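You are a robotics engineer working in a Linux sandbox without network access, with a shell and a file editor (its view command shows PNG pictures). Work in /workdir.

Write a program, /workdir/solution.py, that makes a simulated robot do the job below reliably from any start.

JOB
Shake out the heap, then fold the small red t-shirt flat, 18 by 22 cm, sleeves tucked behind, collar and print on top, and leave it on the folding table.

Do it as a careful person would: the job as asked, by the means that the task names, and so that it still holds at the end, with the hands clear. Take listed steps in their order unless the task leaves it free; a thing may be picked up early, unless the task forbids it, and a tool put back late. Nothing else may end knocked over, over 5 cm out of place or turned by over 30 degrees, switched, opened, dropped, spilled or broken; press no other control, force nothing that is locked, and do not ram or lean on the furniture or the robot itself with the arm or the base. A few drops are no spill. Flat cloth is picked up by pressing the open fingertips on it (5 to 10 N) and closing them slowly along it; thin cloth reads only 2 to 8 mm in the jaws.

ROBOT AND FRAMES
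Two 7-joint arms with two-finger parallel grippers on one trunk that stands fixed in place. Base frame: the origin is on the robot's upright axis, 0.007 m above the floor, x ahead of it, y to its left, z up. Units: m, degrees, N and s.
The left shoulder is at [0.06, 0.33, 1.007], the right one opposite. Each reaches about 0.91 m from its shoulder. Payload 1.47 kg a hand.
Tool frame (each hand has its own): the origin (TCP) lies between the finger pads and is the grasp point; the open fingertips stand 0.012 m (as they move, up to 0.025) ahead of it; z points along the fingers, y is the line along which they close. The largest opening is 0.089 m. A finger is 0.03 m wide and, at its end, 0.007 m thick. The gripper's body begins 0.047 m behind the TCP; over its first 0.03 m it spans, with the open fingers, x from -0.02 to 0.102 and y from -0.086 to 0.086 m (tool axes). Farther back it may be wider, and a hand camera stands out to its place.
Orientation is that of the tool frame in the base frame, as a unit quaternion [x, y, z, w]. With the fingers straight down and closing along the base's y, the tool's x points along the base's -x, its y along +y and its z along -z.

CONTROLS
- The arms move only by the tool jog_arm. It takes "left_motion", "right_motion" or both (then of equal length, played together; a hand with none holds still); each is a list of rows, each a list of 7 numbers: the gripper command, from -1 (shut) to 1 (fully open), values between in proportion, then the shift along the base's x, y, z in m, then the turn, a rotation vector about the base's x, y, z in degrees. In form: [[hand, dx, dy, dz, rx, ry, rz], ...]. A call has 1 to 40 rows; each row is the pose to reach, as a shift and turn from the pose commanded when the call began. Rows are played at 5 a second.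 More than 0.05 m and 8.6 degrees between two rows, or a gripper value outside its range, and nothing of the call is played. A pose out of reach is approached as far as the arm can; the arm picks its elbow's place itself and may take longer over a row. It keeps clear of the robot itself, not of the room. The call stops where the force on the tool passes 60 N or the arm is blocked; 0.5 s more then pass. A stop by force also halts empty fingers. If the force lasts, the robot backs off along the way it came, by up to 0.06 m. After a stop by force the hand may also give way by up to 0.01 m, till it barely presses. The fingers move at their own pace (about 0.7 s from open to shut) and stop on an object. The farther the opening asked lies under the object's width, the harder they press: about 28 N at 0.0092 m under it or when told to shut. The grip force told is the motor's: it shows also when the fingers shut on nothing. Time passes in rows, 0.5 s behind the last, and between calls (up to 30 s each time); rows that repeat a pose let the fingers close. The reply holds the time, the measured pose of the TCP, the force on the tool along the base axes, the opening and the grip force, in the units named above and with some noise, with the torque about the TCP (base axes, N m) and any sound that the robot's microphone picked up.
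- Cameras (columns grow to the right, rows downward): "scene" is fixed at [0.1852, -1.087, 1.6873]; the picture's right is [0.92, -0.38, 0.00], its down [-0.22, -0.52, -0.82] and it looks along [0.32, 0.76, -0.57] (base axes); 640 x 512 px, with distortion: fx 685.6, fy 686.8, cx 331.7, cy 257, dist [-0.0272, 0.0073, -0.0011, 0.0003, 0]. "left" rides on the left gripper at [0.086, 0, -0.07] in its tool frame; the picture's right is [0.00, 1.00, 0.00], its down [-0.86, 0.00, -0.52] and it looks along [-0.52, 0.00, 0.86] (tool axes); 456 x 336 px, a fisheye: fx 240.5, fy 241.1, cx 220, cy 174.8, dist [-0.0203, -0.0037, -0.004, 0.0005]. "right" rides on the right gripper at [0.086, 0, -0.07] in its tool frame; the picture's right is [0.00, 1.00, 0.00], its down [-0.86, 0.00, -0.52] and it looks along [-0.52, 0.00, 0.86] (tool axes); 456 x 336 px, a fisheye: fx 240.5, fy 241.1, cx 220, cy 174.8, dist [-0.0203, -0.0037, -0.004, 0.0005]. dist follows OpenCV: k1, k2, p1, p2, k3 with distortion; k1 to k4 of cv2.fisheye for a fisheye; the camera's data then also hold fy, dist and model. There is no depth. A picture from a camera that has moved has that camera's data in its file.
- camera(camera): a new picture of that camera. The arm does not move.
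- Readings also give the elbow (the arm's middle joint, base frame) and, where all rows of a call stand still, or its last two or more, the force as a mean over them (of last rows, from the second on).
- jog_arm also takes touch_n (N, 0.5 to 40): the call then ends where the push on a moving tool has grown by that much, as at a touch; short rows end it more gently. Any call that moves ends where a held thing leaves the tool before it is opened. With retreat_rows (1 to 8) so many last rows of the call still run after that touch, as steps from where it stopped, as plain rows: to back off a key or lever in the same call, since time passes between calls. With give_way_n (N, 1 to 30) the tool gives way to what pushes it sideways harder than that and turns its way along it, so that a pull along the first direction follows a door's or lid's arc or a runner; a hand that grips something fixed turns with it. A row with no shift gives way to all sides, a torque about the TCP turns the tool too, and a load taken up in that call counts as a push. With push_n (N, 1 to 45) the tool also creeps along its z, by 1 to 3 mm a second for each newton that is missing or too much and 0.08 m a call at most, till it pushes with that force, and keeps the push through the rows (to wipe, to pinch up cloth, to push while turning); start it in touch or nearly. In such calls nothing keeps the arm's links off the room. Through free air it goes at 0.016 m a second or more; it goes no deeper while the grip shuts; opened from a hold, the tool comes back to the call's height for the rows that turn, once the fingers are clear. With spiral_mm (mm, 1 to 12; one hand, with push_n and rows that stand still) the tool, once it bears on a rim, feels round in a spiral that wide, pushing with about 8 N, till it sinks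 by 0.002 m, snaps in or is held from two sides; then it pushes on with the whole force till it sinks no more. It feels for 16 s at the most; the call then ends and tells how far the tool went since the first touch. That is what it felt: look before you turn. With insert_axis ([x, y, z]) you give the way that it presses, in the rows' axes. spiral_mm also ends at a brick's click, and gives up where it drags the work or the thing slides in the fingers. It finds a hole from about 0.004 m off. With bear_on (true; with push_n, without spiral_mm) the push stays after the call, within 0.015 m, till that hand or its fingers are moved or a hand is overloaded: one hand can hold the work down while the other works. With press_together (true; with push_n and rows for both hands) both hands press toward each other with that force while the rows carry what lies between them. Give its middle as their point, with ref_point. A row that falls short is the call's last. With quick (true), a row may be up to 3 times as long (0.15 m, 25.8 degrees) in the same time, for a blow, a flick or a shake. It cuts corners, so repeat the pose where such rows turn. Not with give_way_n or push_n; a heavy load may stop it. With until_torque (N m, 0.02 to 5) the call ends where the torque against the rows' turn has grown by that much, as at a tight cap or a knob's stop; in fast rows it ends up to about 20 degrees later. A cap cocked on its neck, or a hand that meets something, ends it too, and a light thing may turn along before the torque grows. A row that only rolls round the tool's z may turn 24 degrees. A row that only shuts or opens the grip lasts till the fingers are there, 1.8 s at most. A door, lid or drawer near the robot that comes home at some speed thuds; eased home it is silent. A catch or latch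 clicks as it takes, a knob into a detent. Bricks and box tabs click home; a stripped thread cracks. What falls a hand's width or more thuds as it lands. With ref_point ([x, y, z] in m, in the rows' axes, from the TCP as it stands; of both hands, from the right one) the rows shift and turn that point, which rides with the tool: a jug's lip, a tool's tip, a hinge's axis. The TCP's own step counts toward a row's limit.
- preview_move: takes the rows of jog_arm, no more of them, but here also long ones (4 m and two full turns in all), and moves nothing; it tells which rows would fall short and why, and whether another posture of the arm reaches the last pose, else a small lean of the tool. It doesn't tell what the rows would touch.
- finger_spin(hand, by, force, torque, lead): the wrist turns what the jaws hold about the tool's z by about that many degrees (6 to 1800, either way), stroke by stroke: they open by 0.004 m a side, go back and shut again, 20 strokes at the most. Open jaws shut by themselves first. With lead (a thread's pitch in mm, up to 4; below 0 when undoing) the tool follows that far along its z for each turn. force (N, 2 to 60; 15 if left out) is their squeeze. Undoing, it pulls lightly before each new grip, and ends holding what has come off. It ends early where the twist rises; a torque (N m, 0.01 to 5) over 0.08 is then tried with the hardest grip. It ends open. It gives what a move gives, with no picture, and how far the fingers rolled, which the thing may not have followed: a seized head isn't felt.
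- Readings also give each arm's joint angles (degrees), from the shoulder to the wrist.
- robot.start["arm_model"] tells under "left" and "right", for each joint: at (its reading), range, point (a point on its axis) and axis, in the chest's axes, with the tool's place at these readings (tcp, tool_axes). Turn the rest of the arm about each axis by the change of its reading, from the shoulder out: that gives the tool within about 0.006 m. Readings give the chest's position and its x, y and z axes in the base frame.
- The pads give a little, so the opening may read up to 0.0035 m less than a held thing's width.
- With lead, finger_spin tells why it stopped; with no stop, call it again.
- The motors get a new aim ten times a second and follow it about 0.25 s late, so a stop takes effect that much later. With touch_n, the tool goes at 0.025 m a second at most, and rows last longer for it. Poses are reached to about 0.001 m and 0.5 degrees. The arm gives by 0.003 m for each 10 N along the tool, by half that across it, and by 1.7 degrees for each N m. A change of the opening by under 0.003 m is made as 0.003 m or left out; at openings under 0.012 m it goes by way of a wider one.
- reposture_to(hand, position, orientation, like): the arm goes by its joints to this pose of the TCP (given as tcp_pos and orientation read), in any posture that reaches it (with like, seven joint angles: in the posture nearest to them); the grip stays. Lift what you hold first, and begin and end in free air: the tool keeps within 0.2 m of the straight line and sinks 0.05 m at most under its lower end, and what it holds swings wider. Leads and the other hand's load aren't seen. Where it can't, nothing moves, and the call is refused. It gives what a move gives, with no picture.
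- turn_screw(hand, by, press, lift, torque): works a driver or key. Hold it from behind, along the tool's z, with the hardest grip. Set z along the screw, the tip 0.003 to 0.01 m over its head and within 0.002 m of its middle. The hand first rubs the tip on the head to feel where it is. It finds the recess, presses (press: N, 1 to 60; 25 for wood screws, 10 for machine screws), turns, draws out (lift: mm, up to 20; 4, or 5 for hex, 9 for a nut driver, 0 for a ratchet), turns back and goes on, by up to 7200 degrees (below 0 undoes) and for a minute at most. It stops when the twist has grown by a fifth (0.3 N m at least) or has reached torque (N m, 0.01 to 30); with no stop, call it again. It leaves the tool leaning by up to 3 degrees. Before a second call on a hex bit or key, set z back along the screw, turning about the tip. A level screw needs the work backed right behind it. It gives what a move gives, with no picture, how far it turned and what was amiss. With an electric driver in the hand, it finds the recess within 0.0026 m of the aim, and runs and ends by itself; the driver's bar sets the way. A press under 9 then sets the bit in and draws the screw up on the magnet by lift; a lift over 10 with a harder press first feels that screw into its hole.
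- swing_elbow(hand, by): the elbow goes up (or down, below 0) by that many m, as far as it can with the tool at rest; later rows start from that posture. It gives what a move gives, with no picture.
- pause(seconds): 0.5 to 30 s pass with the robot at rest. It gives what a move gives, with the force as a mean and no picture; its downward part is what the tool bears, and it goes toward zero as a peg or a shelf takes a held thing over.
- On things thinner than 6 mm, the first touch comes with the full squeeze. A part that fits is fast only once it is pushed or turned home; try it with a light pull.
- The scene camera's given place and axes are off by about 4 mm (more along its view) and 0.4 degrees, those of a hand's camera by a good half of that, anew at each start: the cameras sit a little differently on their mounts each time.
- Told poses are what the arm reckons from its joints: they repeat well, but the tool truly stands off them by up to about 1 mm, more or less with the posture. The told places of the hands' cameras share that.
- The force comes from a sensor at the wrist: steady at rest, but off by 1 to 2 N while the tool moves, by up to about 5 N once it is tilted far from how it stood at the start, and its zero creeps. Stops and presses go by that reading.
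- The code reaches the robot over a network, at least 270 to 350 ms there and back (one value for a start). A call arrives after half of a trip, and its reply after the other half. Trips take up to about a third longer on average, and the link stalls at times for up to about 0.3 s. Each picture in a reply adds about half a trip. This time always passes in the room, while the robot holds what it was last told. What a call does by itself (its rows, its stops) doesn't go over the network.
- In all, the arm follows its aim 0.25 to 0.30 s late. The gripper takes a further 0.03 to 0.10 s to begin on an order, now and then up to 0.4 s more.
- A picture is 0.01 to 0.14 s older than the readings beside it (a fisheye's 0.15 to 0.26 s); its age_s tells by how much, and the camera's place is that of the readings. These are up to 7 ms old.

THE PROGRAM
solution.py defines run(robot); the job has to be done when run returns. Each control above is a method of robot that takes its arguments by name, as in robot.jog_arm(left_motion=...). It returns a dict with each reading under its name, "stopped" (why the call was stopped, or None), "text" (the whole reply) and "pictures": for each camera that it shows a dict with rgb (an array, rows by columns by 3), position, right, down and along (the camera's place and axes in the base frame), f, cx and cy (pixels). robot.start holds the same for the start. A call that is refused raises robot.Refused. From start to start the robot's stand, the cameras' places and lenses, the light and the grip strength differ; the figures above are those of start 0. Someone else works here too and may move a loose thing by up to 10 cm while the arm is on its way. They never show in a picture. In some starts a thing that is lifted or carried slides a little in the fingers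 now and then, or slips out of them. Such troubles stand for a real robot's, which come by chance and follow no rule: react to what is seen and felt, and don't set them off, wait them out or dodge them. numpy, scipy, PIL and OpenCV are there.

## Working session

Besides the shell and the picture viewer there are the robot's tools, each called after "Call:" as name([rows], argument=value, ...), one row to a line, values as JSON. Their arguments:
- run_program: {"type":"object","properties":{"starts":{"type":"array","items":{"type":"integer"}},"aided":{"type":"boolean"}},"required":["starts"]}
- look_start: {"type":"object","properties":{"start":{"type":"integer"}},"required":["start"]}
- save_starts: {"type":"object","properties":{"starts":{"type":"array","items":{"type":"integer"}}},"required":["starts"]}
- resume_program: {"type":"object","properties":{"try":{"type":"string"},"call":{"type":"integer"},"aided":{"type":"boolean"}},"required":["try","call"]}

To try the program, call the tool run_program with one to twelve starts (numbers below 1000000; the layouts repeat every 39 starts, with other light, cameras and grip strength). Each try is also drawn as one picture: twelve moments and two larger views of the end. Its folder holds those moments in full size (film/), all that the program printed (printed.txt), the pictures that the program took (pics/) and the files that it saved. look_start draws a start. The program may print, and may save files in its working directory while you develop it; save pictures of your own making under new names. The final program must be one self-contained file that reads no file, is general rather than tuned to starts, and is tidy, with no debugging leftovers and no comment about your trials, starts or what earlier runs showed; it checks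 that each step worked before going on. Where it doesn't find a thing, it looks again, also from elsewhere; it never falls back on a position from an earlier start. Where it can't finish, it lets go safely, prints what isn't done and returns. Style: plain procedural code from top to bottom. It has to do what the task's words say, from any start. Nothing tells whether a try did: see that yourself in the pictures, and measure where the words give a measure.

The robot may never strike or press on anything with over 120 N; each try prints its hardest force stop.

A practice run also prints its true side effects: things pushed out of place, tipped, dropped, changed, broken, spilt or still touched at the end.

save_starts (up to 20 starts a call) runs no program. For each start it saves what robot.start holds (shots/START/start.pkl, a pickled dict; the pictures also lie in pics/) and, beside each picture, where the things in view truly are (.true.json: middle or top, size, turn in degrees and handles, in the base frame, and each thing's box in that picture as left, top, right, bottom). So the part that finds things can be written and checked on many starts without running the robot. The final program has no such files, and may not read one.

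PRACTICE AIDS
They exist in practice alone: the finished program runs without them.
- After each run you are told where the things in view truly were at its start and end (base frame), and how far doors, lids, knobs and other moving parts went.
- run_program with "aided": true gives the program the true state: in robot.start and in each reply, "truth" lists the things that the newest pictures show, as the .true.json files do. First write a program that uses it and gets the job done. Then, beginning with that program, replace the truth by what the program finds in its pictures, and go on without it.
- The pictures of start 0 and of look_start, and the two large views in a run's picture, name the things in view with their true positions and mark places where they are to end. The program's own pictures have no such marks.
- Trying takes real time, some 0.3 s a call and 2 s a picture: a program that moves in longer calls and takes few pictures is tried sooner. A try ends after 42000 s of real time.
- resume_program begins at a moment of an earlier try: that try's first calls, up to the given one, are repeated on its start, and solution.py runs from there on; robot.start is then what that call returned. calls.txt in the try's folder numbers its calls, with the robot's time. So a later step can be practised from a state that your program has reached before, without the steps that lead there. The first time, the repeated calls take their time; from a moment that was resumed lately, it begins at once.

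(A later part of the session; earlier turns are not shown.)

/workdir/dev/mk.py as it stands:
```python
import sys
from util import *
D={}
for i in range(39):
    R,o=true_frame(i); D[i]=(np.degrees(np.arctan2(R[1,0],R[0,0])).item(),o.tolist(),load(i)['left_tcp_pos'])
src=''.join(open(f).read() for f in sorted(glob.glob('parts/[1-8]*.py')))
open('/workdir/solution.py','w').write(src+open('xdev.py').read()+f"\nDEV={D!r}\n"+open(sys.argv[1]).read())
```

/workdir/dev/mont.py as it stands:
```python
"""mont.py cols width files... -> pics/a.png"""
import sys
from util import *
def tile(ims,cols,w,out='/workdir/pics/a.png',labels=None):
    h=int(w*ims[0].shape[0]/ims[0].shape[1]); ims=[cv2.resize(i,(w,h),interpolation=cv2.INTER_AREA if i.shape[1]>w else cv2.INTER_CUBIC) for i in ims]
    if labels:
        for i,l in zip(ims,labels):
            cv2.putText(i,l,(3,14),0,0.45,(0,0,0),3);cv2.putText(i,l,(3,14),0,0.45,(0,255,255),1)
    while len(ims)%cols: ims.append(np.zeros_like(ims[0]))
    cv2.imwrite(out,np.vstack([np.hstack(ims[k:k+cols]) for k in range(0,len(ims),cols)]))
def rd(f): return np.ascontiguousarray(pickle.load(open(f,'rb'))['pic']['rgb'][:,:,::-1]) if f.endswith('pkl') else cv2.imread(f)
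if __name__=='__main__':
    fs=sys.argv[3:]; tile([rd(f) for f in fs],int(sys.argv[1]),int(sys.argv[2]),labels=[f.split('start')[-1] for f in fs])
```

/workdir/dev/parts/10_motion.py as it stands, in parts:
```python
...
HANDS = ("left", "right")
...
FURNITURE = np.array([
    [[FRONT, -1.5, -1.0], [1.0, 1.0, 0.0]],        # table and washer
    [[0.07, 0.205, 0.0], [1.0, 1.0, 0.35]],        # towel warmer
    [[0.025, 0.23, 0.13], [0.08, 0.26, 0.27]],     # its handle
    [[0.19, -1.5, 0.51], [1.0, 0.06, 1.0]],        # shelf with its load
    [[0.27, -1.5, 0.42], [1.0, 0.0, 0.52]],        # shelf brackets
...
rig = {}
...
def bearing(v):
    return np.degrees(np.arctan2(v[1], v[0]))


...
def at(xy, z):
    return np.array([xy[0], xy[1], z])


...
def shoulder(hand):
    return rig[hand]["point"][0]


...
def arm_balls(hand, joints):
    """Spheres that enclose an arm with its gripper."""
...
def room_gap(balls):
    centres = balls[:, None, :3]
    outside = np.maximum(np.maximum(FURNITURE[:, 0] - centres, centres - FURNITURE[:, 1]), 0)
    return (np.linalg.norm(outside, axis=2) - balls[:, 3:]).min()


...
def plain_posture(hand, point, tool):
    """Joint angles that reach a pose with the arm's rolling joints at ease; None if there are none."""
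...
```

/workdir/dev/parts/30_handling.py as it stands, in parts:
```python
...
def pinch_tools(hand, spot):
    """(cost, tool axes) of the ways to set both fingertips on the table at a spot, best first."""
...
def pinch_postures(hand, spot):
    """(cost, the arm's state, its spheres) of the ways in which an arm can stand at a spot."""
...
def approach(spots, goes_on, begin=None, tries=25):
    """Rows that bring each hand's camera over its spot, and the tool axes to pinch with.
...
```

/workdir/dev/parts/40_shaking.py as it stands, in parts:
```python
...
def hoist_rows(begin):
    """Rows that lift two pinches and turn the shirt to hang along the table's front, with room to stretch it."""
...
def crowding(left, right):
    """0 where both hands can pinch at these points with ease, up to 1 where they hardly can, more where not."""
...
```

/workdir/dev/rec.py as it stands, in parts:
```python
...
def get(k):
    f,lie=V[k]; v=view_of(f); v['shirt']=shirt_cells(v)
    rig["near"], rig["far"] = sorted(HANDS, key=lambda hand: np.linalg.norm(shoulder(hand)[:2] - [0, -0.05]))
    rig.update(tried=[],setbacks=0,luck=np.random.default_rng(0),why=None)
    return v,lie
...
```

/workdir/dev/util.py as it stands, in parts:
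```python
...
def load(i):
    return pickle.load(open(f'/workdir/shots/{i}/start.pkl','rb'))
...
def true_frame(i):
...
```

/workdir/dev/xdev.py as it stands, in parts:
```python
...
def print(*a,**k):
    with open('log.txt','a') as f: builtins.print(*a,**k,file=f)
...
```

View /workdir/pics/b.png

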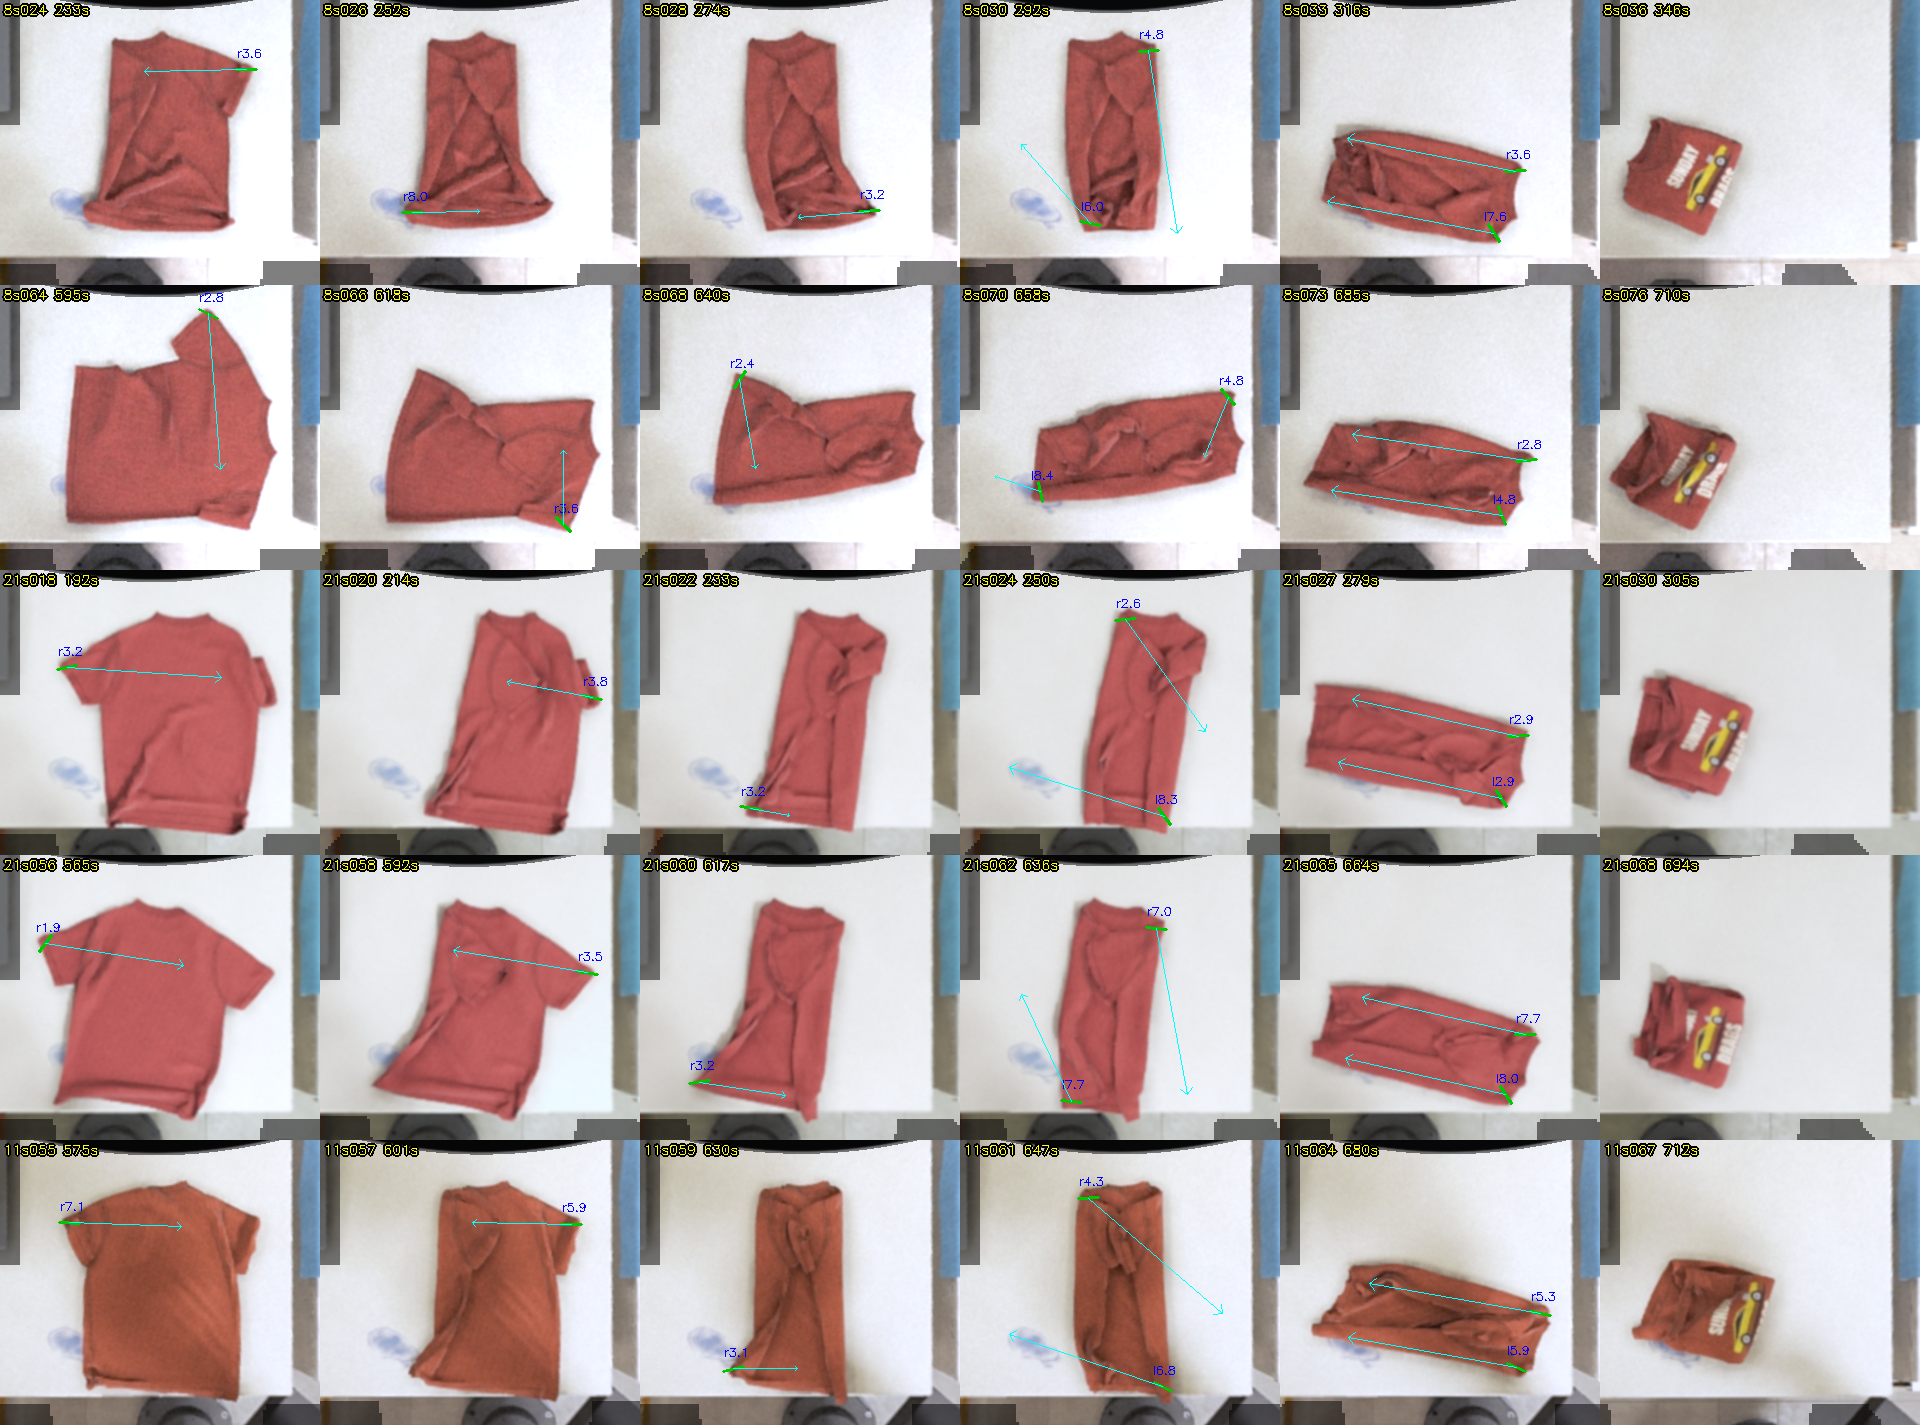

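View /workdir/pics/a.png

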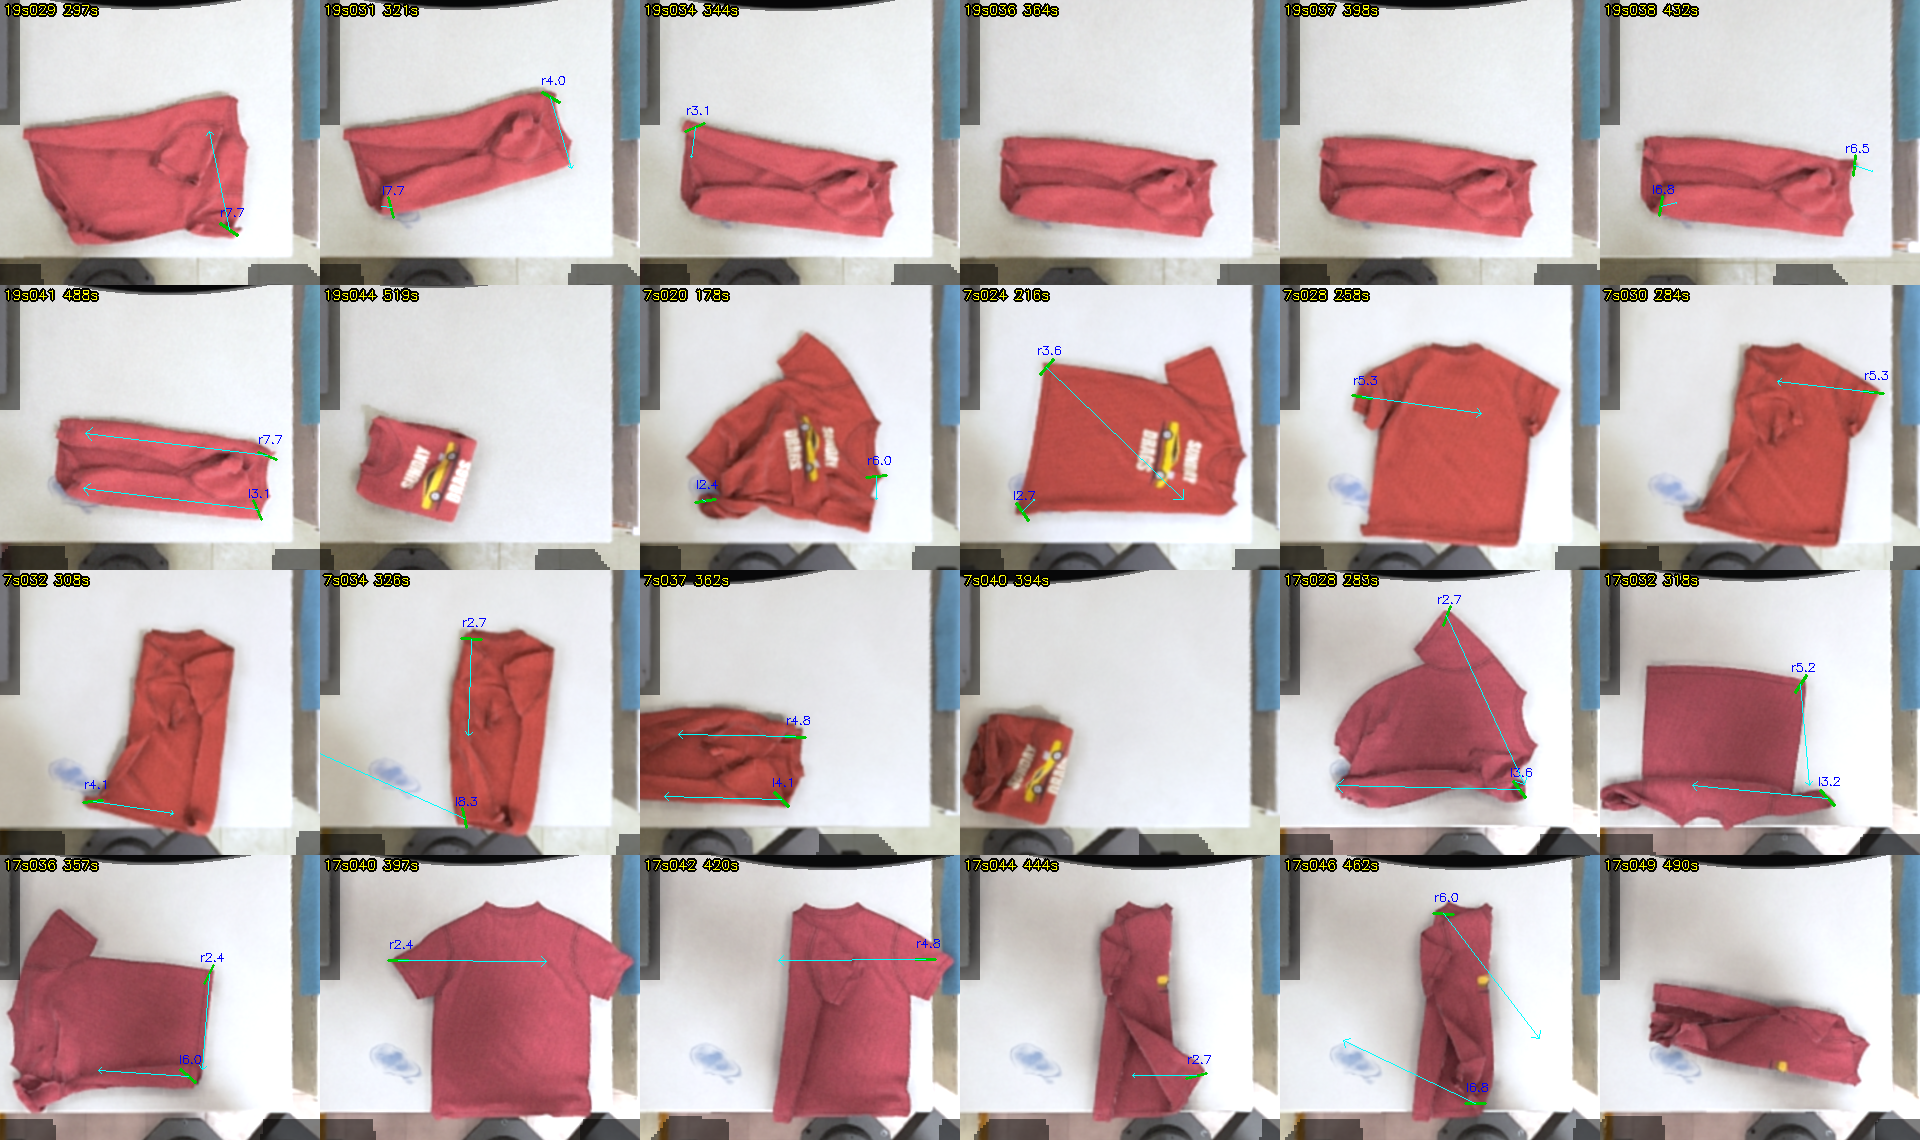

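```bash
cd /workdir/dev && head -60 ../runs/023_start12/log.txt | cut -c1-170; grep -h -A1 reposture ../runs/023_start*/log.txt | grep -v '^--' | paste - - | cut -c1-220 | shuf -n 14 --random-source=mk.py; grep -c reposture ../runs/023_start*/log.txt | xargs
```

```text
   felt -0.001 [-0.2, 0.2, 0.6]
13s/9 let_go r[-0.0, -0.26, 0.148]w30.3
== s001 17s 0.18 0.097
   frame 12 -0.368 [-0.005, 0.003, -0.001]
  reposture left [28.8, -15.4, 13.7, 110.8, 3.6, 84.1, -3.5] [ 59. -15.   1. 111.   0.  84.  -0.] 19.6
    -> [59.2, -15.0, 0.8, 110.9, 0.1, 84.0, 0.1] 21.3 None
  reposture right [38.2, 3.1, -21.3, 58.7, -4.8, 98.7, 15.2] [16.  3.  2. 59. -7. 99. 17.] 21.3
    -> [38.2, 2.9, -21.3, 58.9, -5.1, 98.8, 15.6] 22.9 None
== s002 23s 0.18 0.097
   lie 0.149 False down 98.742 [-0.145, -0.287] 1.000 area 0.025
   single 5.394 [-0.025, -0.03] True
   shift [-0.006, -0.014] 0.027
33s/137 pinch r[-0.03, -0.042, 0.042]w4.8
42s/265 let_go r[-0.07, -0.2, 0.165]w27.5
== s004 46s 0.2 0.099
   lie 0.146 False down -40.643 [-0.36, -0.018] 1.005 area 0.028
   single 5.744 [-0.014, -0.044] True
   shift [0.0, 0.0] 0.009
56s/359 pinch r[-0.013, -0.044, 0.03]w3.7
65s/496 let_go r[-0.07, -0.201, 0.164]w27.9
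== s006 69s 0.19 0.085
   lie 0.151 False down 17.576 [-0.38, -0.111] 0.999 area 0.027
   single 5.333 [0.019, -0.063] True
   shift [0.002, 0.0] 0.028
79s/601 pinch r[0.023, -0.064, 0.031]w4.4
90s/762 let_go r[-0.07, -0.2, 0.165]w28.6
== s008 94s 0.24 0.081
   lie 0.168 False down -29.032 [-0.365, -0.056] 1.000 area 0.034
   single 5.349 [0.013, -0.146] True
   shift [-0.002, 0.0] 0.106
105s/871 pinch r[0.012, -0.144, 0.029]w8.8
116s/1120 let_go r[-0.07, -0.2, 0.163]w27.5
== s010 120s 0.21 0.066
   lie 0.169 False down -121.019 [-0.125, -0.045] 1.001 area 0.029
   single 5.477 [-0.012, -0.12] True
   shift [0.002, 0.0] 0.019
130s/1211 pinch r[-0.009, -0.121, 0.03]w4.8
140s/1371 let_go r[-0.07, -0.201, 0.165]w27.9
== s012 143s 0.26 0.075
   lie 0.160 False down 153.441 [0.019, -0.146] 0.998 area 0.038
   pair -1.094 [-0.016, 0.03] [-0.142, -0.213] None
   pair -1.051 [-0.016, 0.03] [-0.09, -0.231] None
   pair -0.972 [0.015, -0.006] [-0.142, -0.213] None
   pair -0.794 [-0.142, -0.213] [-0.016, 0.03] None
   pair -0.751 [-0.09, -0.231] [-0.016, 0.03] None
   pair -0.672 [-0.142, -0.213] [0.015, -0.006] None
   shift [0.002, 0.0] 0.011
182s/1487 pinch r[0.018, -0.007, 0.026]w4.1
   shift [0.01, -0.024] 0.178
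195s/1725 pinch l[-0.132, -0.237, 0.031]w6.8 r[-0.068, -0.42, 0.105]w4.1
202s/1897 stretch l[-0.111, 0.09, 0.423]w6.1 r[-0.11, -0.211, 0.427]w4.1
205s/1982 stretch l[-0.111, 0.096, 0.422]w6.1 r[-0.109, -0.219, 0.426]w4.1
   laid 0.315 False False [0.24, 0.0] ([-0.115, -0.08] 0.000)
213s/2142 let_go l[-0.13, 0.073, 0.161]w27.9 r[-0.13, -0.231, 0.162]w27.9
== s016 216s 0.47 0.051
   lie 0.301 False down -15.887 [-0.352, 0.025] 1.003 area 0.069
   single 5.216 [0.055, -0.106] True
   shift [0.0, -0.002] 0.012
230s/2271 pinch r[0.055, -0.105, 0.027]w7.5
242s/2409 let_go r[-0.069, 0.179, 0.164]w28.6
  reposture right [40.8, 1.4, -22.3, 62.6, -6.7, 96.5, 18.4] [17.  1.  2. 63. -7. 97. 19.] 765.8	    -> [40.7, 1.7, -22.3, 62.3, -6.2, 97.0, 18.3] 768.2 None
  reposture left [43.5, 2.7, -20.0, 59.2, -23.6, 109.0, 62.7] [ 16.   3.  10.  59. -25. 109.  63.] 548.0	    -> [18.1, 2.6, 7.3, 59.1, -25.2, 109.3, 63.2] 550.5 None
  reposture left [-18.7, -38.8, 32.1, 125.1, 19.5, 88.9, -21.0] [ 28. -31.   0. 126.   0.  85.  -0.] 709.5	    -> [26.7, -30.7, 1.0, 125.9, 0.5, 84.6, -0.5] 711.5 None
  reposture right [-78.2, -10.7, 58.6, 63.8, 0.7, 107.1, 31.1] [-11.  -5.   6.  64. -12. 108.  39.] 417.2	    -> [-13.2, -4.7, 7.4, 64.0, -11.6, 108.0, 39.2] 419.6 None
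  reposture left [-2.0, 6.1, 22.9, 52.9, -23.1, 112.3, 58.4] [ 11.   5.   7.  53. -21. 111.  57.] 648.3	    -> [-1.9, 6.1, 22.8, 52.8, -23.2, 112.3, 58.4] 649.9 None
  reposture left [-3.8, 4.7, 23.9, 55.0, -22.5, 110.8, 58.1] [ 11.   5.   7.  53. -21. 111.  57.] 20.5	    -> [9.9, 5.4, 8.6, 53.5, -20.9, 111.4, 57.6] 22.0 None
  reposture left [-6.9, 3.9, 25.5, 56.1, -22.9, 111.9, 60.2] [  9.   3.   8.  57. -21. 111.  60.] 701.6	    -> [-7.2, 3.1, 25.2, 57.2, -22.2, 111.0, 60.3] 703.1 None
  reposture right [41.2, 1.6, -22.9, 62.1, -6.5, 97.0, 18.1] [17.  1.  2. 63. -7. 97. 19.] 805.9	    -> [41.3, 1.6, -22.8, 62.4, -6.6, 96.8, 18.3] 808.3 None
  reposture left [0.9, 1.2, 25.7, 60.1, -24.8, 108.6, 60.8] [ 16.   1.  10.  60. -24. 108.  60.] 165.0	    -> [0.9, 1.2, 25.7, 60.1, -24.8, 108.6, 60.8] 166.3 None
  reposture left [-89.4, -30.7, 69.8, 59.9, 17.4, 107.5, 39.4] [ 18.   3.  10.  58. -26. 111.  65.] 389.9	    -> [3.3, 2.6, 25.8, 58.7, -26.6, 110.6, 65.2] 393.9 None
  reposture right [38.2, 3.1, -21.3, 58.7, -4.8, 98.7, 15.2] [16.  3.  2. 59. -7. 99. 17.] 21.3	    -> [38.2, 2.9, -21.3, 58.9, -5.1, 98.8, 15.6] 22.9 None
  reposture right [32.1, 4.3, -20.0, 55.7, -4.0, 103.0, 16.1] [ 13.   4.   2.  55.  -6. 103.  17.] 15.1	    -> [14.6, 4.4, -0.4, 55.1, -6.0, 103.5, 17.1] 16.7 None
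  reposture left [-2.1, -31.4, 12.4, 125.1, 6.4, 85.8, -6.7] [ 10. -15.   5. 113.   1.  83.  -1.] 697.8	    -> [9.3, -15.2, 4.7, 112.7, 1.5, 82.4, -1.6] 699.4 None
  reposture left [-19.3, -34.3, 23.9, 124.4, 13.5, 87.8, -14.7] [  5. -31.   8. 125.   4.  86.  -4.] 277.7	    -> [4.9, -30.8, 7.2, 125.0, 3.8, 85.7, -4.2] 279.2 None
../runs/023_start10/log.txt:17 ../runs/023_start11/log.txt:16 ../runs/023_start12/log.txt:4 ../runs/023_start16/log.txt:14 ../runs/023_start17/log.txt:6 ../runs/023_start18/log.txt:23 ../runs/023_start19/log.txt:8 ../runs/023_start21/log.txt:15 ../runs/023_start22/log.txt:14 ../runs/023_start29/log.txt:9 ../runs/023_start7/log.txt:6 ../runs/023_start8/log.txt:13
```

```bash
cd /workdir/dev && cat > t50.py <<'E'
from dv import *
for d in sys.argv[1:]:
  for f in sorted(glob.glob(f'../runs/{d}/s*_top_*'))[:14]:
    r=pickle.load(open(f,'rb'))['r']; print(f[-22:-14],round(r['t']),*[np.round(r[h+'_joint angles']).astype(int) for h in HANDS])
E
python3 t50.py 023_start12; cat t44.py; cat cache.py; cat rec.py
```

```text
t12/s001 17 [ 36 -16  21 111   6  85  -5] [ 36   6 -22  54  -2 104  14]
t12/s002 23 [ 59 -15   1 111   0  84   0] [ 38   3 -21  59  -5  99  16]
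t12/s004 46 [ 59 -15   1 111   0  84   0] [ 33   3 -16  59  -6  99  16]
t12/s006 69 [ 59 -15   1 110   0  84   0] [ 36   3 -19  59  -5  98  16]
t12/s008 94 [ 59 -15   1 111   0  84   0] [ 36   3 -19  58  -5  99  15]
t12/s010 120 [ 59 -15   1 111   0  84   0] [ 31   3 -14  58  -6  99  16]
t12/s012 143 [ 59 -15   1 111   0  84  -1] [ 33   3 -16  58  -6  99  16]
t12/s016 216 [  1 -31  10 123   5  87  -5] [19  3 -1 59 -6 99 16]
t12/s018 244 [  1 -31  10 123   5  87  -6] [ 14   3   5  58  -7 100  17]
t12/s020 296 [  1 -31  10 124   5  87  -6] [17  2  2 60 -7 98 16]
t12/s022 347 [  1 -31  10 123   5  87  -6] [ 9  3 10 59 -8 99 17]
t12/s024 391 [  1 -31  10 123   5  87  -6] [ 5  3 14 59 -7 99 17]
t12/s026 447 [  1 -31  10 123   5  87  -6] [ 2  2 17 60 -7 98 17]
t12/s028 500 [  1 -31  10 123   5  87  -6] [ 3  3 17 59 -8 99 17]
"""replay decisions"""
from rec import *
import dv,time
class Done(Exception): pass
def pinch(view,spots,way): raise Done(spots)
dv.pinch=pinch
L=[]
dv.log=lambda *a:L.append(a)
for k in V:
    if any(re.search(a,k) for a in sys.argv[1:]) and V[k][1]['sure'] and V[k][1]['score']>0.33:
        v,lie=get(k); lie['sure']=True; rig['drawn_out']=False; L.clear(); t=time.time()
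        if ready_to_fold(v,lie): print(k,'READY',round(area_of(v['shirt'])/lie['size']**2,3),v['truth'] and v['truth']['lies_open']); continue
        try: shake_out(v,lie)
        except Done as e: n=len(e.args[0])
        except Hindered: n='H'
        print(k[3:],' '.join((''.join(map(name,a[4])) if a[0]=='pair' else 'one')+f':{a[1]:.1f}' for a in L if a[0] in('pair','single')),n,f'{time.time()-t:.0f}s')
"""cache.py runs... : recognitions of the shaking-stage top views -> views.pk"""
from dv import *
import os
out=pickle.load(open('views.pk','rb')) if os.path.exists('views.pk') else {}
for d in sys.argv[1:]:
    fs=sorted(glob.glob(d+'/s*_top_*')); last=-9
    for f in fs:
        dd=pickle.load(open(f,'rb')); t=dd['r']['t']; skip=t-last<4.5; last=t
        if skip or (dd.get('memo') or {}).get('lie'): continue
        v=view_of(f); v['shirt']=shirt_cells(v)
        key=d.split('/')[-1].replace('_start','.')[1:]+f.split('/')[-1][:4]
        if v['shirt'].sum()>2000 and key not in out: out[key]=(f,recognise(v))
pickle.dump(out,open('views.pk','wb')); print(len(out))
"""rec.py cols w keys... : recognition and corner spots"""
from dv import *
from brief import name
V=pickle.load(open('views.pk','rb'))
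def get(k):
    f,lie=V[k]; v=view_of(f); v['shirt']=shirt_cells(v)
    rig["near"], rig["far"] = sorted(HANDS, key=lambda hand: np.linalg.norm(shoulder(hand)[:2] - [0, -0.05]))
    rig.update(tried=[],setbacks=0,luck=np.random.default_rng(0),why=None)
    return v,lie
def pic(v,lie,spots=True):
    im=draw(v)
    if lie['sure']: cv2.polylines(im,[np.array([px(p) for p in placed(lie,CUT)])],True,(255,0,0),1)
    cv2.circle(im,px(shoulder(rig['far'])),int(0.85/CELL),(0,150,0),1)
    if spots:
      for s in corner_spots(v,lie):
        cv2.circle(im,px(s['point']),2,(0,255,0),-1); cv2.putText(im,name(s['grip'])+f"{s['doubt']:.1f}".lstrip('0'),px(s['point']+[0.01,0.02]),0,0.45,(0,0,0),1)
    return im
if __name__=='__main__':
    ims=[];lab=[]
    for k in V:
        if any(re.search(a,k) for a in sys.argv[3:]) and V[k][1]['sure']:
            v,lie=get(k); ims.append(crop(pic(v,lie))); lab.append(f"{k[3:]} {lie['score']:.2f} {'up' if lie['face_up'] else 'dn'} far {rig['far'][0]}")
    tile(ims,int(sys.argv[1]),int(sys.argv[2]),labels=lab)
def at_time(run,t):
    from tops import jogs
    d='../runs/'+run; restore(sorted(glob.glob(d+'/s*_top_*'))[-1]); J=[b for a,k,b in jogs(d) if b['t']<=t+0.5]; rig['now']=J[-1]
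    rig["near"], rig["far"] = sorted(HANDS, key=lambda hand: np.linalg.norm(shoulder(hand)[:2] - [0, -0.05]))
    rig.update(tried=[],setbacks=0,luck=np.random.default_rng(0),why=None)
```

```bash
cd /workdir/dev && (python3 cache.py ../runs/023_start12 > /dev/null; cat > t51.py <<'E'
from rec import *
import dv
np.set_printoptions(precision=3,suppress=True,linewidth=200)
v,lie=get('23.12s012')
print(shoulder('left'),shoulder('right'),rig['yaw'])
for name_ in('route','descent','hoist_rows'):
    def w(*a,_f=getattr(dv,name_),_n=name_,**k):
        r=_f(*a,**k); print(_n,bool(r) or rig['why']); return r
    setattr(dv,name_,w)
p={'left':np.array([-0.016,0.03]),'right':np.array([-0.142,-0.213])}
sp={h:dict(point=p[h],closing=bearing(p['left']-p['right']),leeway=90,opening=0.04) for h in HANDS}
print(crowding(**p),[len(pinch_tools(h,sp[h])) for h in HANDS],[len(pinch_postures(h,sp[h])) for h in HANDS])
print(bool(dv.approach(sp,dv.hoist_rows,tries=3)))
for c,tool in pinch_tools('left',sp['left'])[:5]:
    j=plain_posture('left',at(p['left'],0.035),tool); print(j, j is not None and [round(room_gap(b[None]),3) for b in arm_balls('left',j)][:7])
E
python3 t51.py)
```

```text
[-0.565  0.463  0.149] [-0.564 -0.197  0.149] -0.08758517307720373
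0 [49, 136] [45, 121]
hoist_rows ('left', 'room', array([-0.2  ,  0.086,  0.43 ]))
hoist_rows ('left', 'room', array([-0.2  ,  0.086,  0.43 ]))
hoist_rows ('left', 'room', array([-0.2  ,  0.086,  0.43 ]))
False
[39.951 38.687 -1.154 78.978 -3.083 47.692 13.449] [np.float64(0.072), np.float64(0.072), np.float64(0.13), np.float64(0.139), np.float64(0.159), np.float64(0.219), np.float64(0.162)]
[37.324 38.487  1.017 79.387  0.701 47.187 -4.849] [np.float64(0.072), np.float64(0.072), np.float64(0.132), np.float64(0.138), np.float64(0.154), np.float64(0.213), np.float64(0.155)]
[42.389 39.797 -3.147 76.793 -6.378 50.314 31.238] [np.float64(0.072), np.float64(0.072), np.float64(0.128), np.float64(0.142), np.float64(0.165), np.float64(0.228), np.float64(0.172)]
[ 34.778  39.19    3.12   78.02    4.298  48.849 -22.955] [np.float64(0.072), np.float64(0.072), np.float64(0.134), np.float64(0.137), np.float64(0.15), np.float64(0.208), np.float64(0.149)]
[ 42.465  31.802  -4.06   97.578 -10.557  21.616  20.889] [np.float64(0.072), np.float64(0.072), np.float64(0.128), np.float64(0.133), np.float64(0.149), np.float64(0.208), np.float64(0.151)]
```

```bash
cd /workdir/dev && cat >> t51.py <<'E'
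_rg=dv.room_gap
def rg(b):
    g=_rg(b)
    if g<0.018 and len(b)>10:
        c=b[:,None,:3]; o=np.linalg.norm(np.maximum(np.maximum(FURNITURE[:,0]-c,c-FURNITURE[:,1]),0),axis=2)-b[:,3:]; i,j=np.unravel_index(o.argmin(),o.shape); print('ball',i,b[i],'box',j,g, LAST)
    return g
_f=dv.follow
def fo(*a):
    global LAST
    r=_f(*a); LAST=r; return r
arms={h:pinch_postures(h,sp[h])[0][1] for h in HANDS}
dv.room_gap=rg; dv.follow=fo
dv.hoist_rows({**arms,'spare':1})
for i in range(39):
    R,o=true_frame(i); s=(np.array([0.06,0.33,1.007])-o)@R; t=(np.array([0.06,-0.33,1.007])-o)@R; print(i,s[:2],t[:2],end='; ')
E
python3 t51.py | tail -n +12
```

```text
ball 6 [-0.518  0.53   0.446  0.05 ] box 8 0.015464429958559497 [ 36.792 -10.202  -1.382  94.331  -0.361  52.835  35.373]
ball 6 [-0.52   0.528  0.447  0.05 ] box 8 0.016916598357462315 [ 38.392 -11.208   0.736  94.756   0.251  54.33   39.022]
ball 6 [-0.518  0.528  0.446  0.05 ] box 8 0.017256969566264616 [ 38.503 -10.625  -0.286  94.517  -0.029  53.431  38.143]
ball 6 [-0.526  0.531  0.447  0.05 ] box 8 0.014677119576461117 [ 41.2   -14.029   3.881  95.914   1.636  58.19   44.883]
ball 6 [-0.518  0.53   0.446  0.05 ] box 8 0.015491428857359282 [ 36.742 -10.201  -1.339  94.331  -0.348  52.835  35.364]
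ball 6 [-0.52   0.528  0.447  0.05 ] box 8 0.016975364207092683 [ 38.29  -11.207   0.823  94.755   0.28   54.33   39.004]
ball 6 [-0.518  0.528  0.446  0.05 ] box 8 0.017245967588618863 [ 38.524 -10.625  -0.304  94.517  -0.035  53.431  38.146]
ball 6 [-0.526  0.531  0.447  0.05 ] box 8 0.014682115699121576 [ 41.192 -14.029   3.888  95.914   1.638  58.19   44.881]
hoist_rows ('left', 'room', array([-0.2  ,  0.086,  0.43 ]))
0 [-0.579  0.437] [-0.57  -0.223]; 1 [-0.577  0.44 ] [-0.542 -0.219]; 2 [-0.91   0.119] [-0.412 -0.314]; 3 [-0.355  0.262] [-0.875 -0.144]; 4 [-0.582  0.454] [-0.536 -0.205]; 5 [-0.395  0.339] [-0.823 -0.163]; 6 [-0.367  0.272] [-0.865 -0.161]; 7 [-0.809  0.396] [-0.393 -0.117]; 8 [-0.622  0.45 ] [-0.564 -0.208]; 9 [-0.637  0.447] [-0.557 -0.208]; 10 [-0.376  0.296] [-0.834 -0.179]; 11 [-0.885  0.039] [-0.386 -0.394]; 12 [-0.567  0.47 ] [-0.57 -0.19]; 13 [-0.363  0.287] [-0.854 -0.155]; 14 [-0.628  0.448] [-0.559 -0.209]; 15 [-0.555  0.431] [-0.578 -0.229]; 16 [-0.335  0.294] [-0.855 -0.112]; 17 [-0.898  0.048] [-0.4   -0.385]; 18 [-0.354  0.299] [-0.852 -0.134]; 19 [-0.597  0.446] [-0.54  -0.212]; 20 [-0.805  0.388] [-0.355 -0.094]; 21 [-0.578  0.454] [-0.566 -0.206]; 22 [-0.351  0.297] [-0.834 -0.153]; 23 [-0.356  0.288] [-0.839 -0.162]; 24 [-0.329  0.276] [-0.834 -0.148]; 25 [-0.57   0.444] [-0.582 -0.216]; 26 [-0.594  0.451] [-0.548 -0.208]; 27 [-0.363  0.294] [-0.854 -0.147]; 28 [-0.6    0.448] [-0.543 -0.209]; 29 [-0.82   0.391] [-0.37  -0.092]; 30 [-0.589  0.471] [-0.566 -0.189]; 31 [-0.355  0.312] [-0.838 -0.138]; 32 [-0.363  0.294] [-0.845 -0.157]; 33 [-0.334  0.273] [-0.832 -0.16 ]; 34 [-0.573  0.435] [-0.573 -0.225]; 35 [-0.586  0.464] [-0.552 -0.195]; 36 [-0.324  0.278] [-0.837 -0.137]; 37 [-0.562  0.441] [-0.574 -0.219]; 38 [-0.588  0.46 ]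 [-0.556 -0.2  ]; 
```

```bash
cd /workdir/dev && python3 tops.py 9 220 023_start10 023_start16 && cp ../pics/a.png ../pics/b.png && python3 tops.py 9 220 023_start29 023_start11
```

```text
(no output)
```

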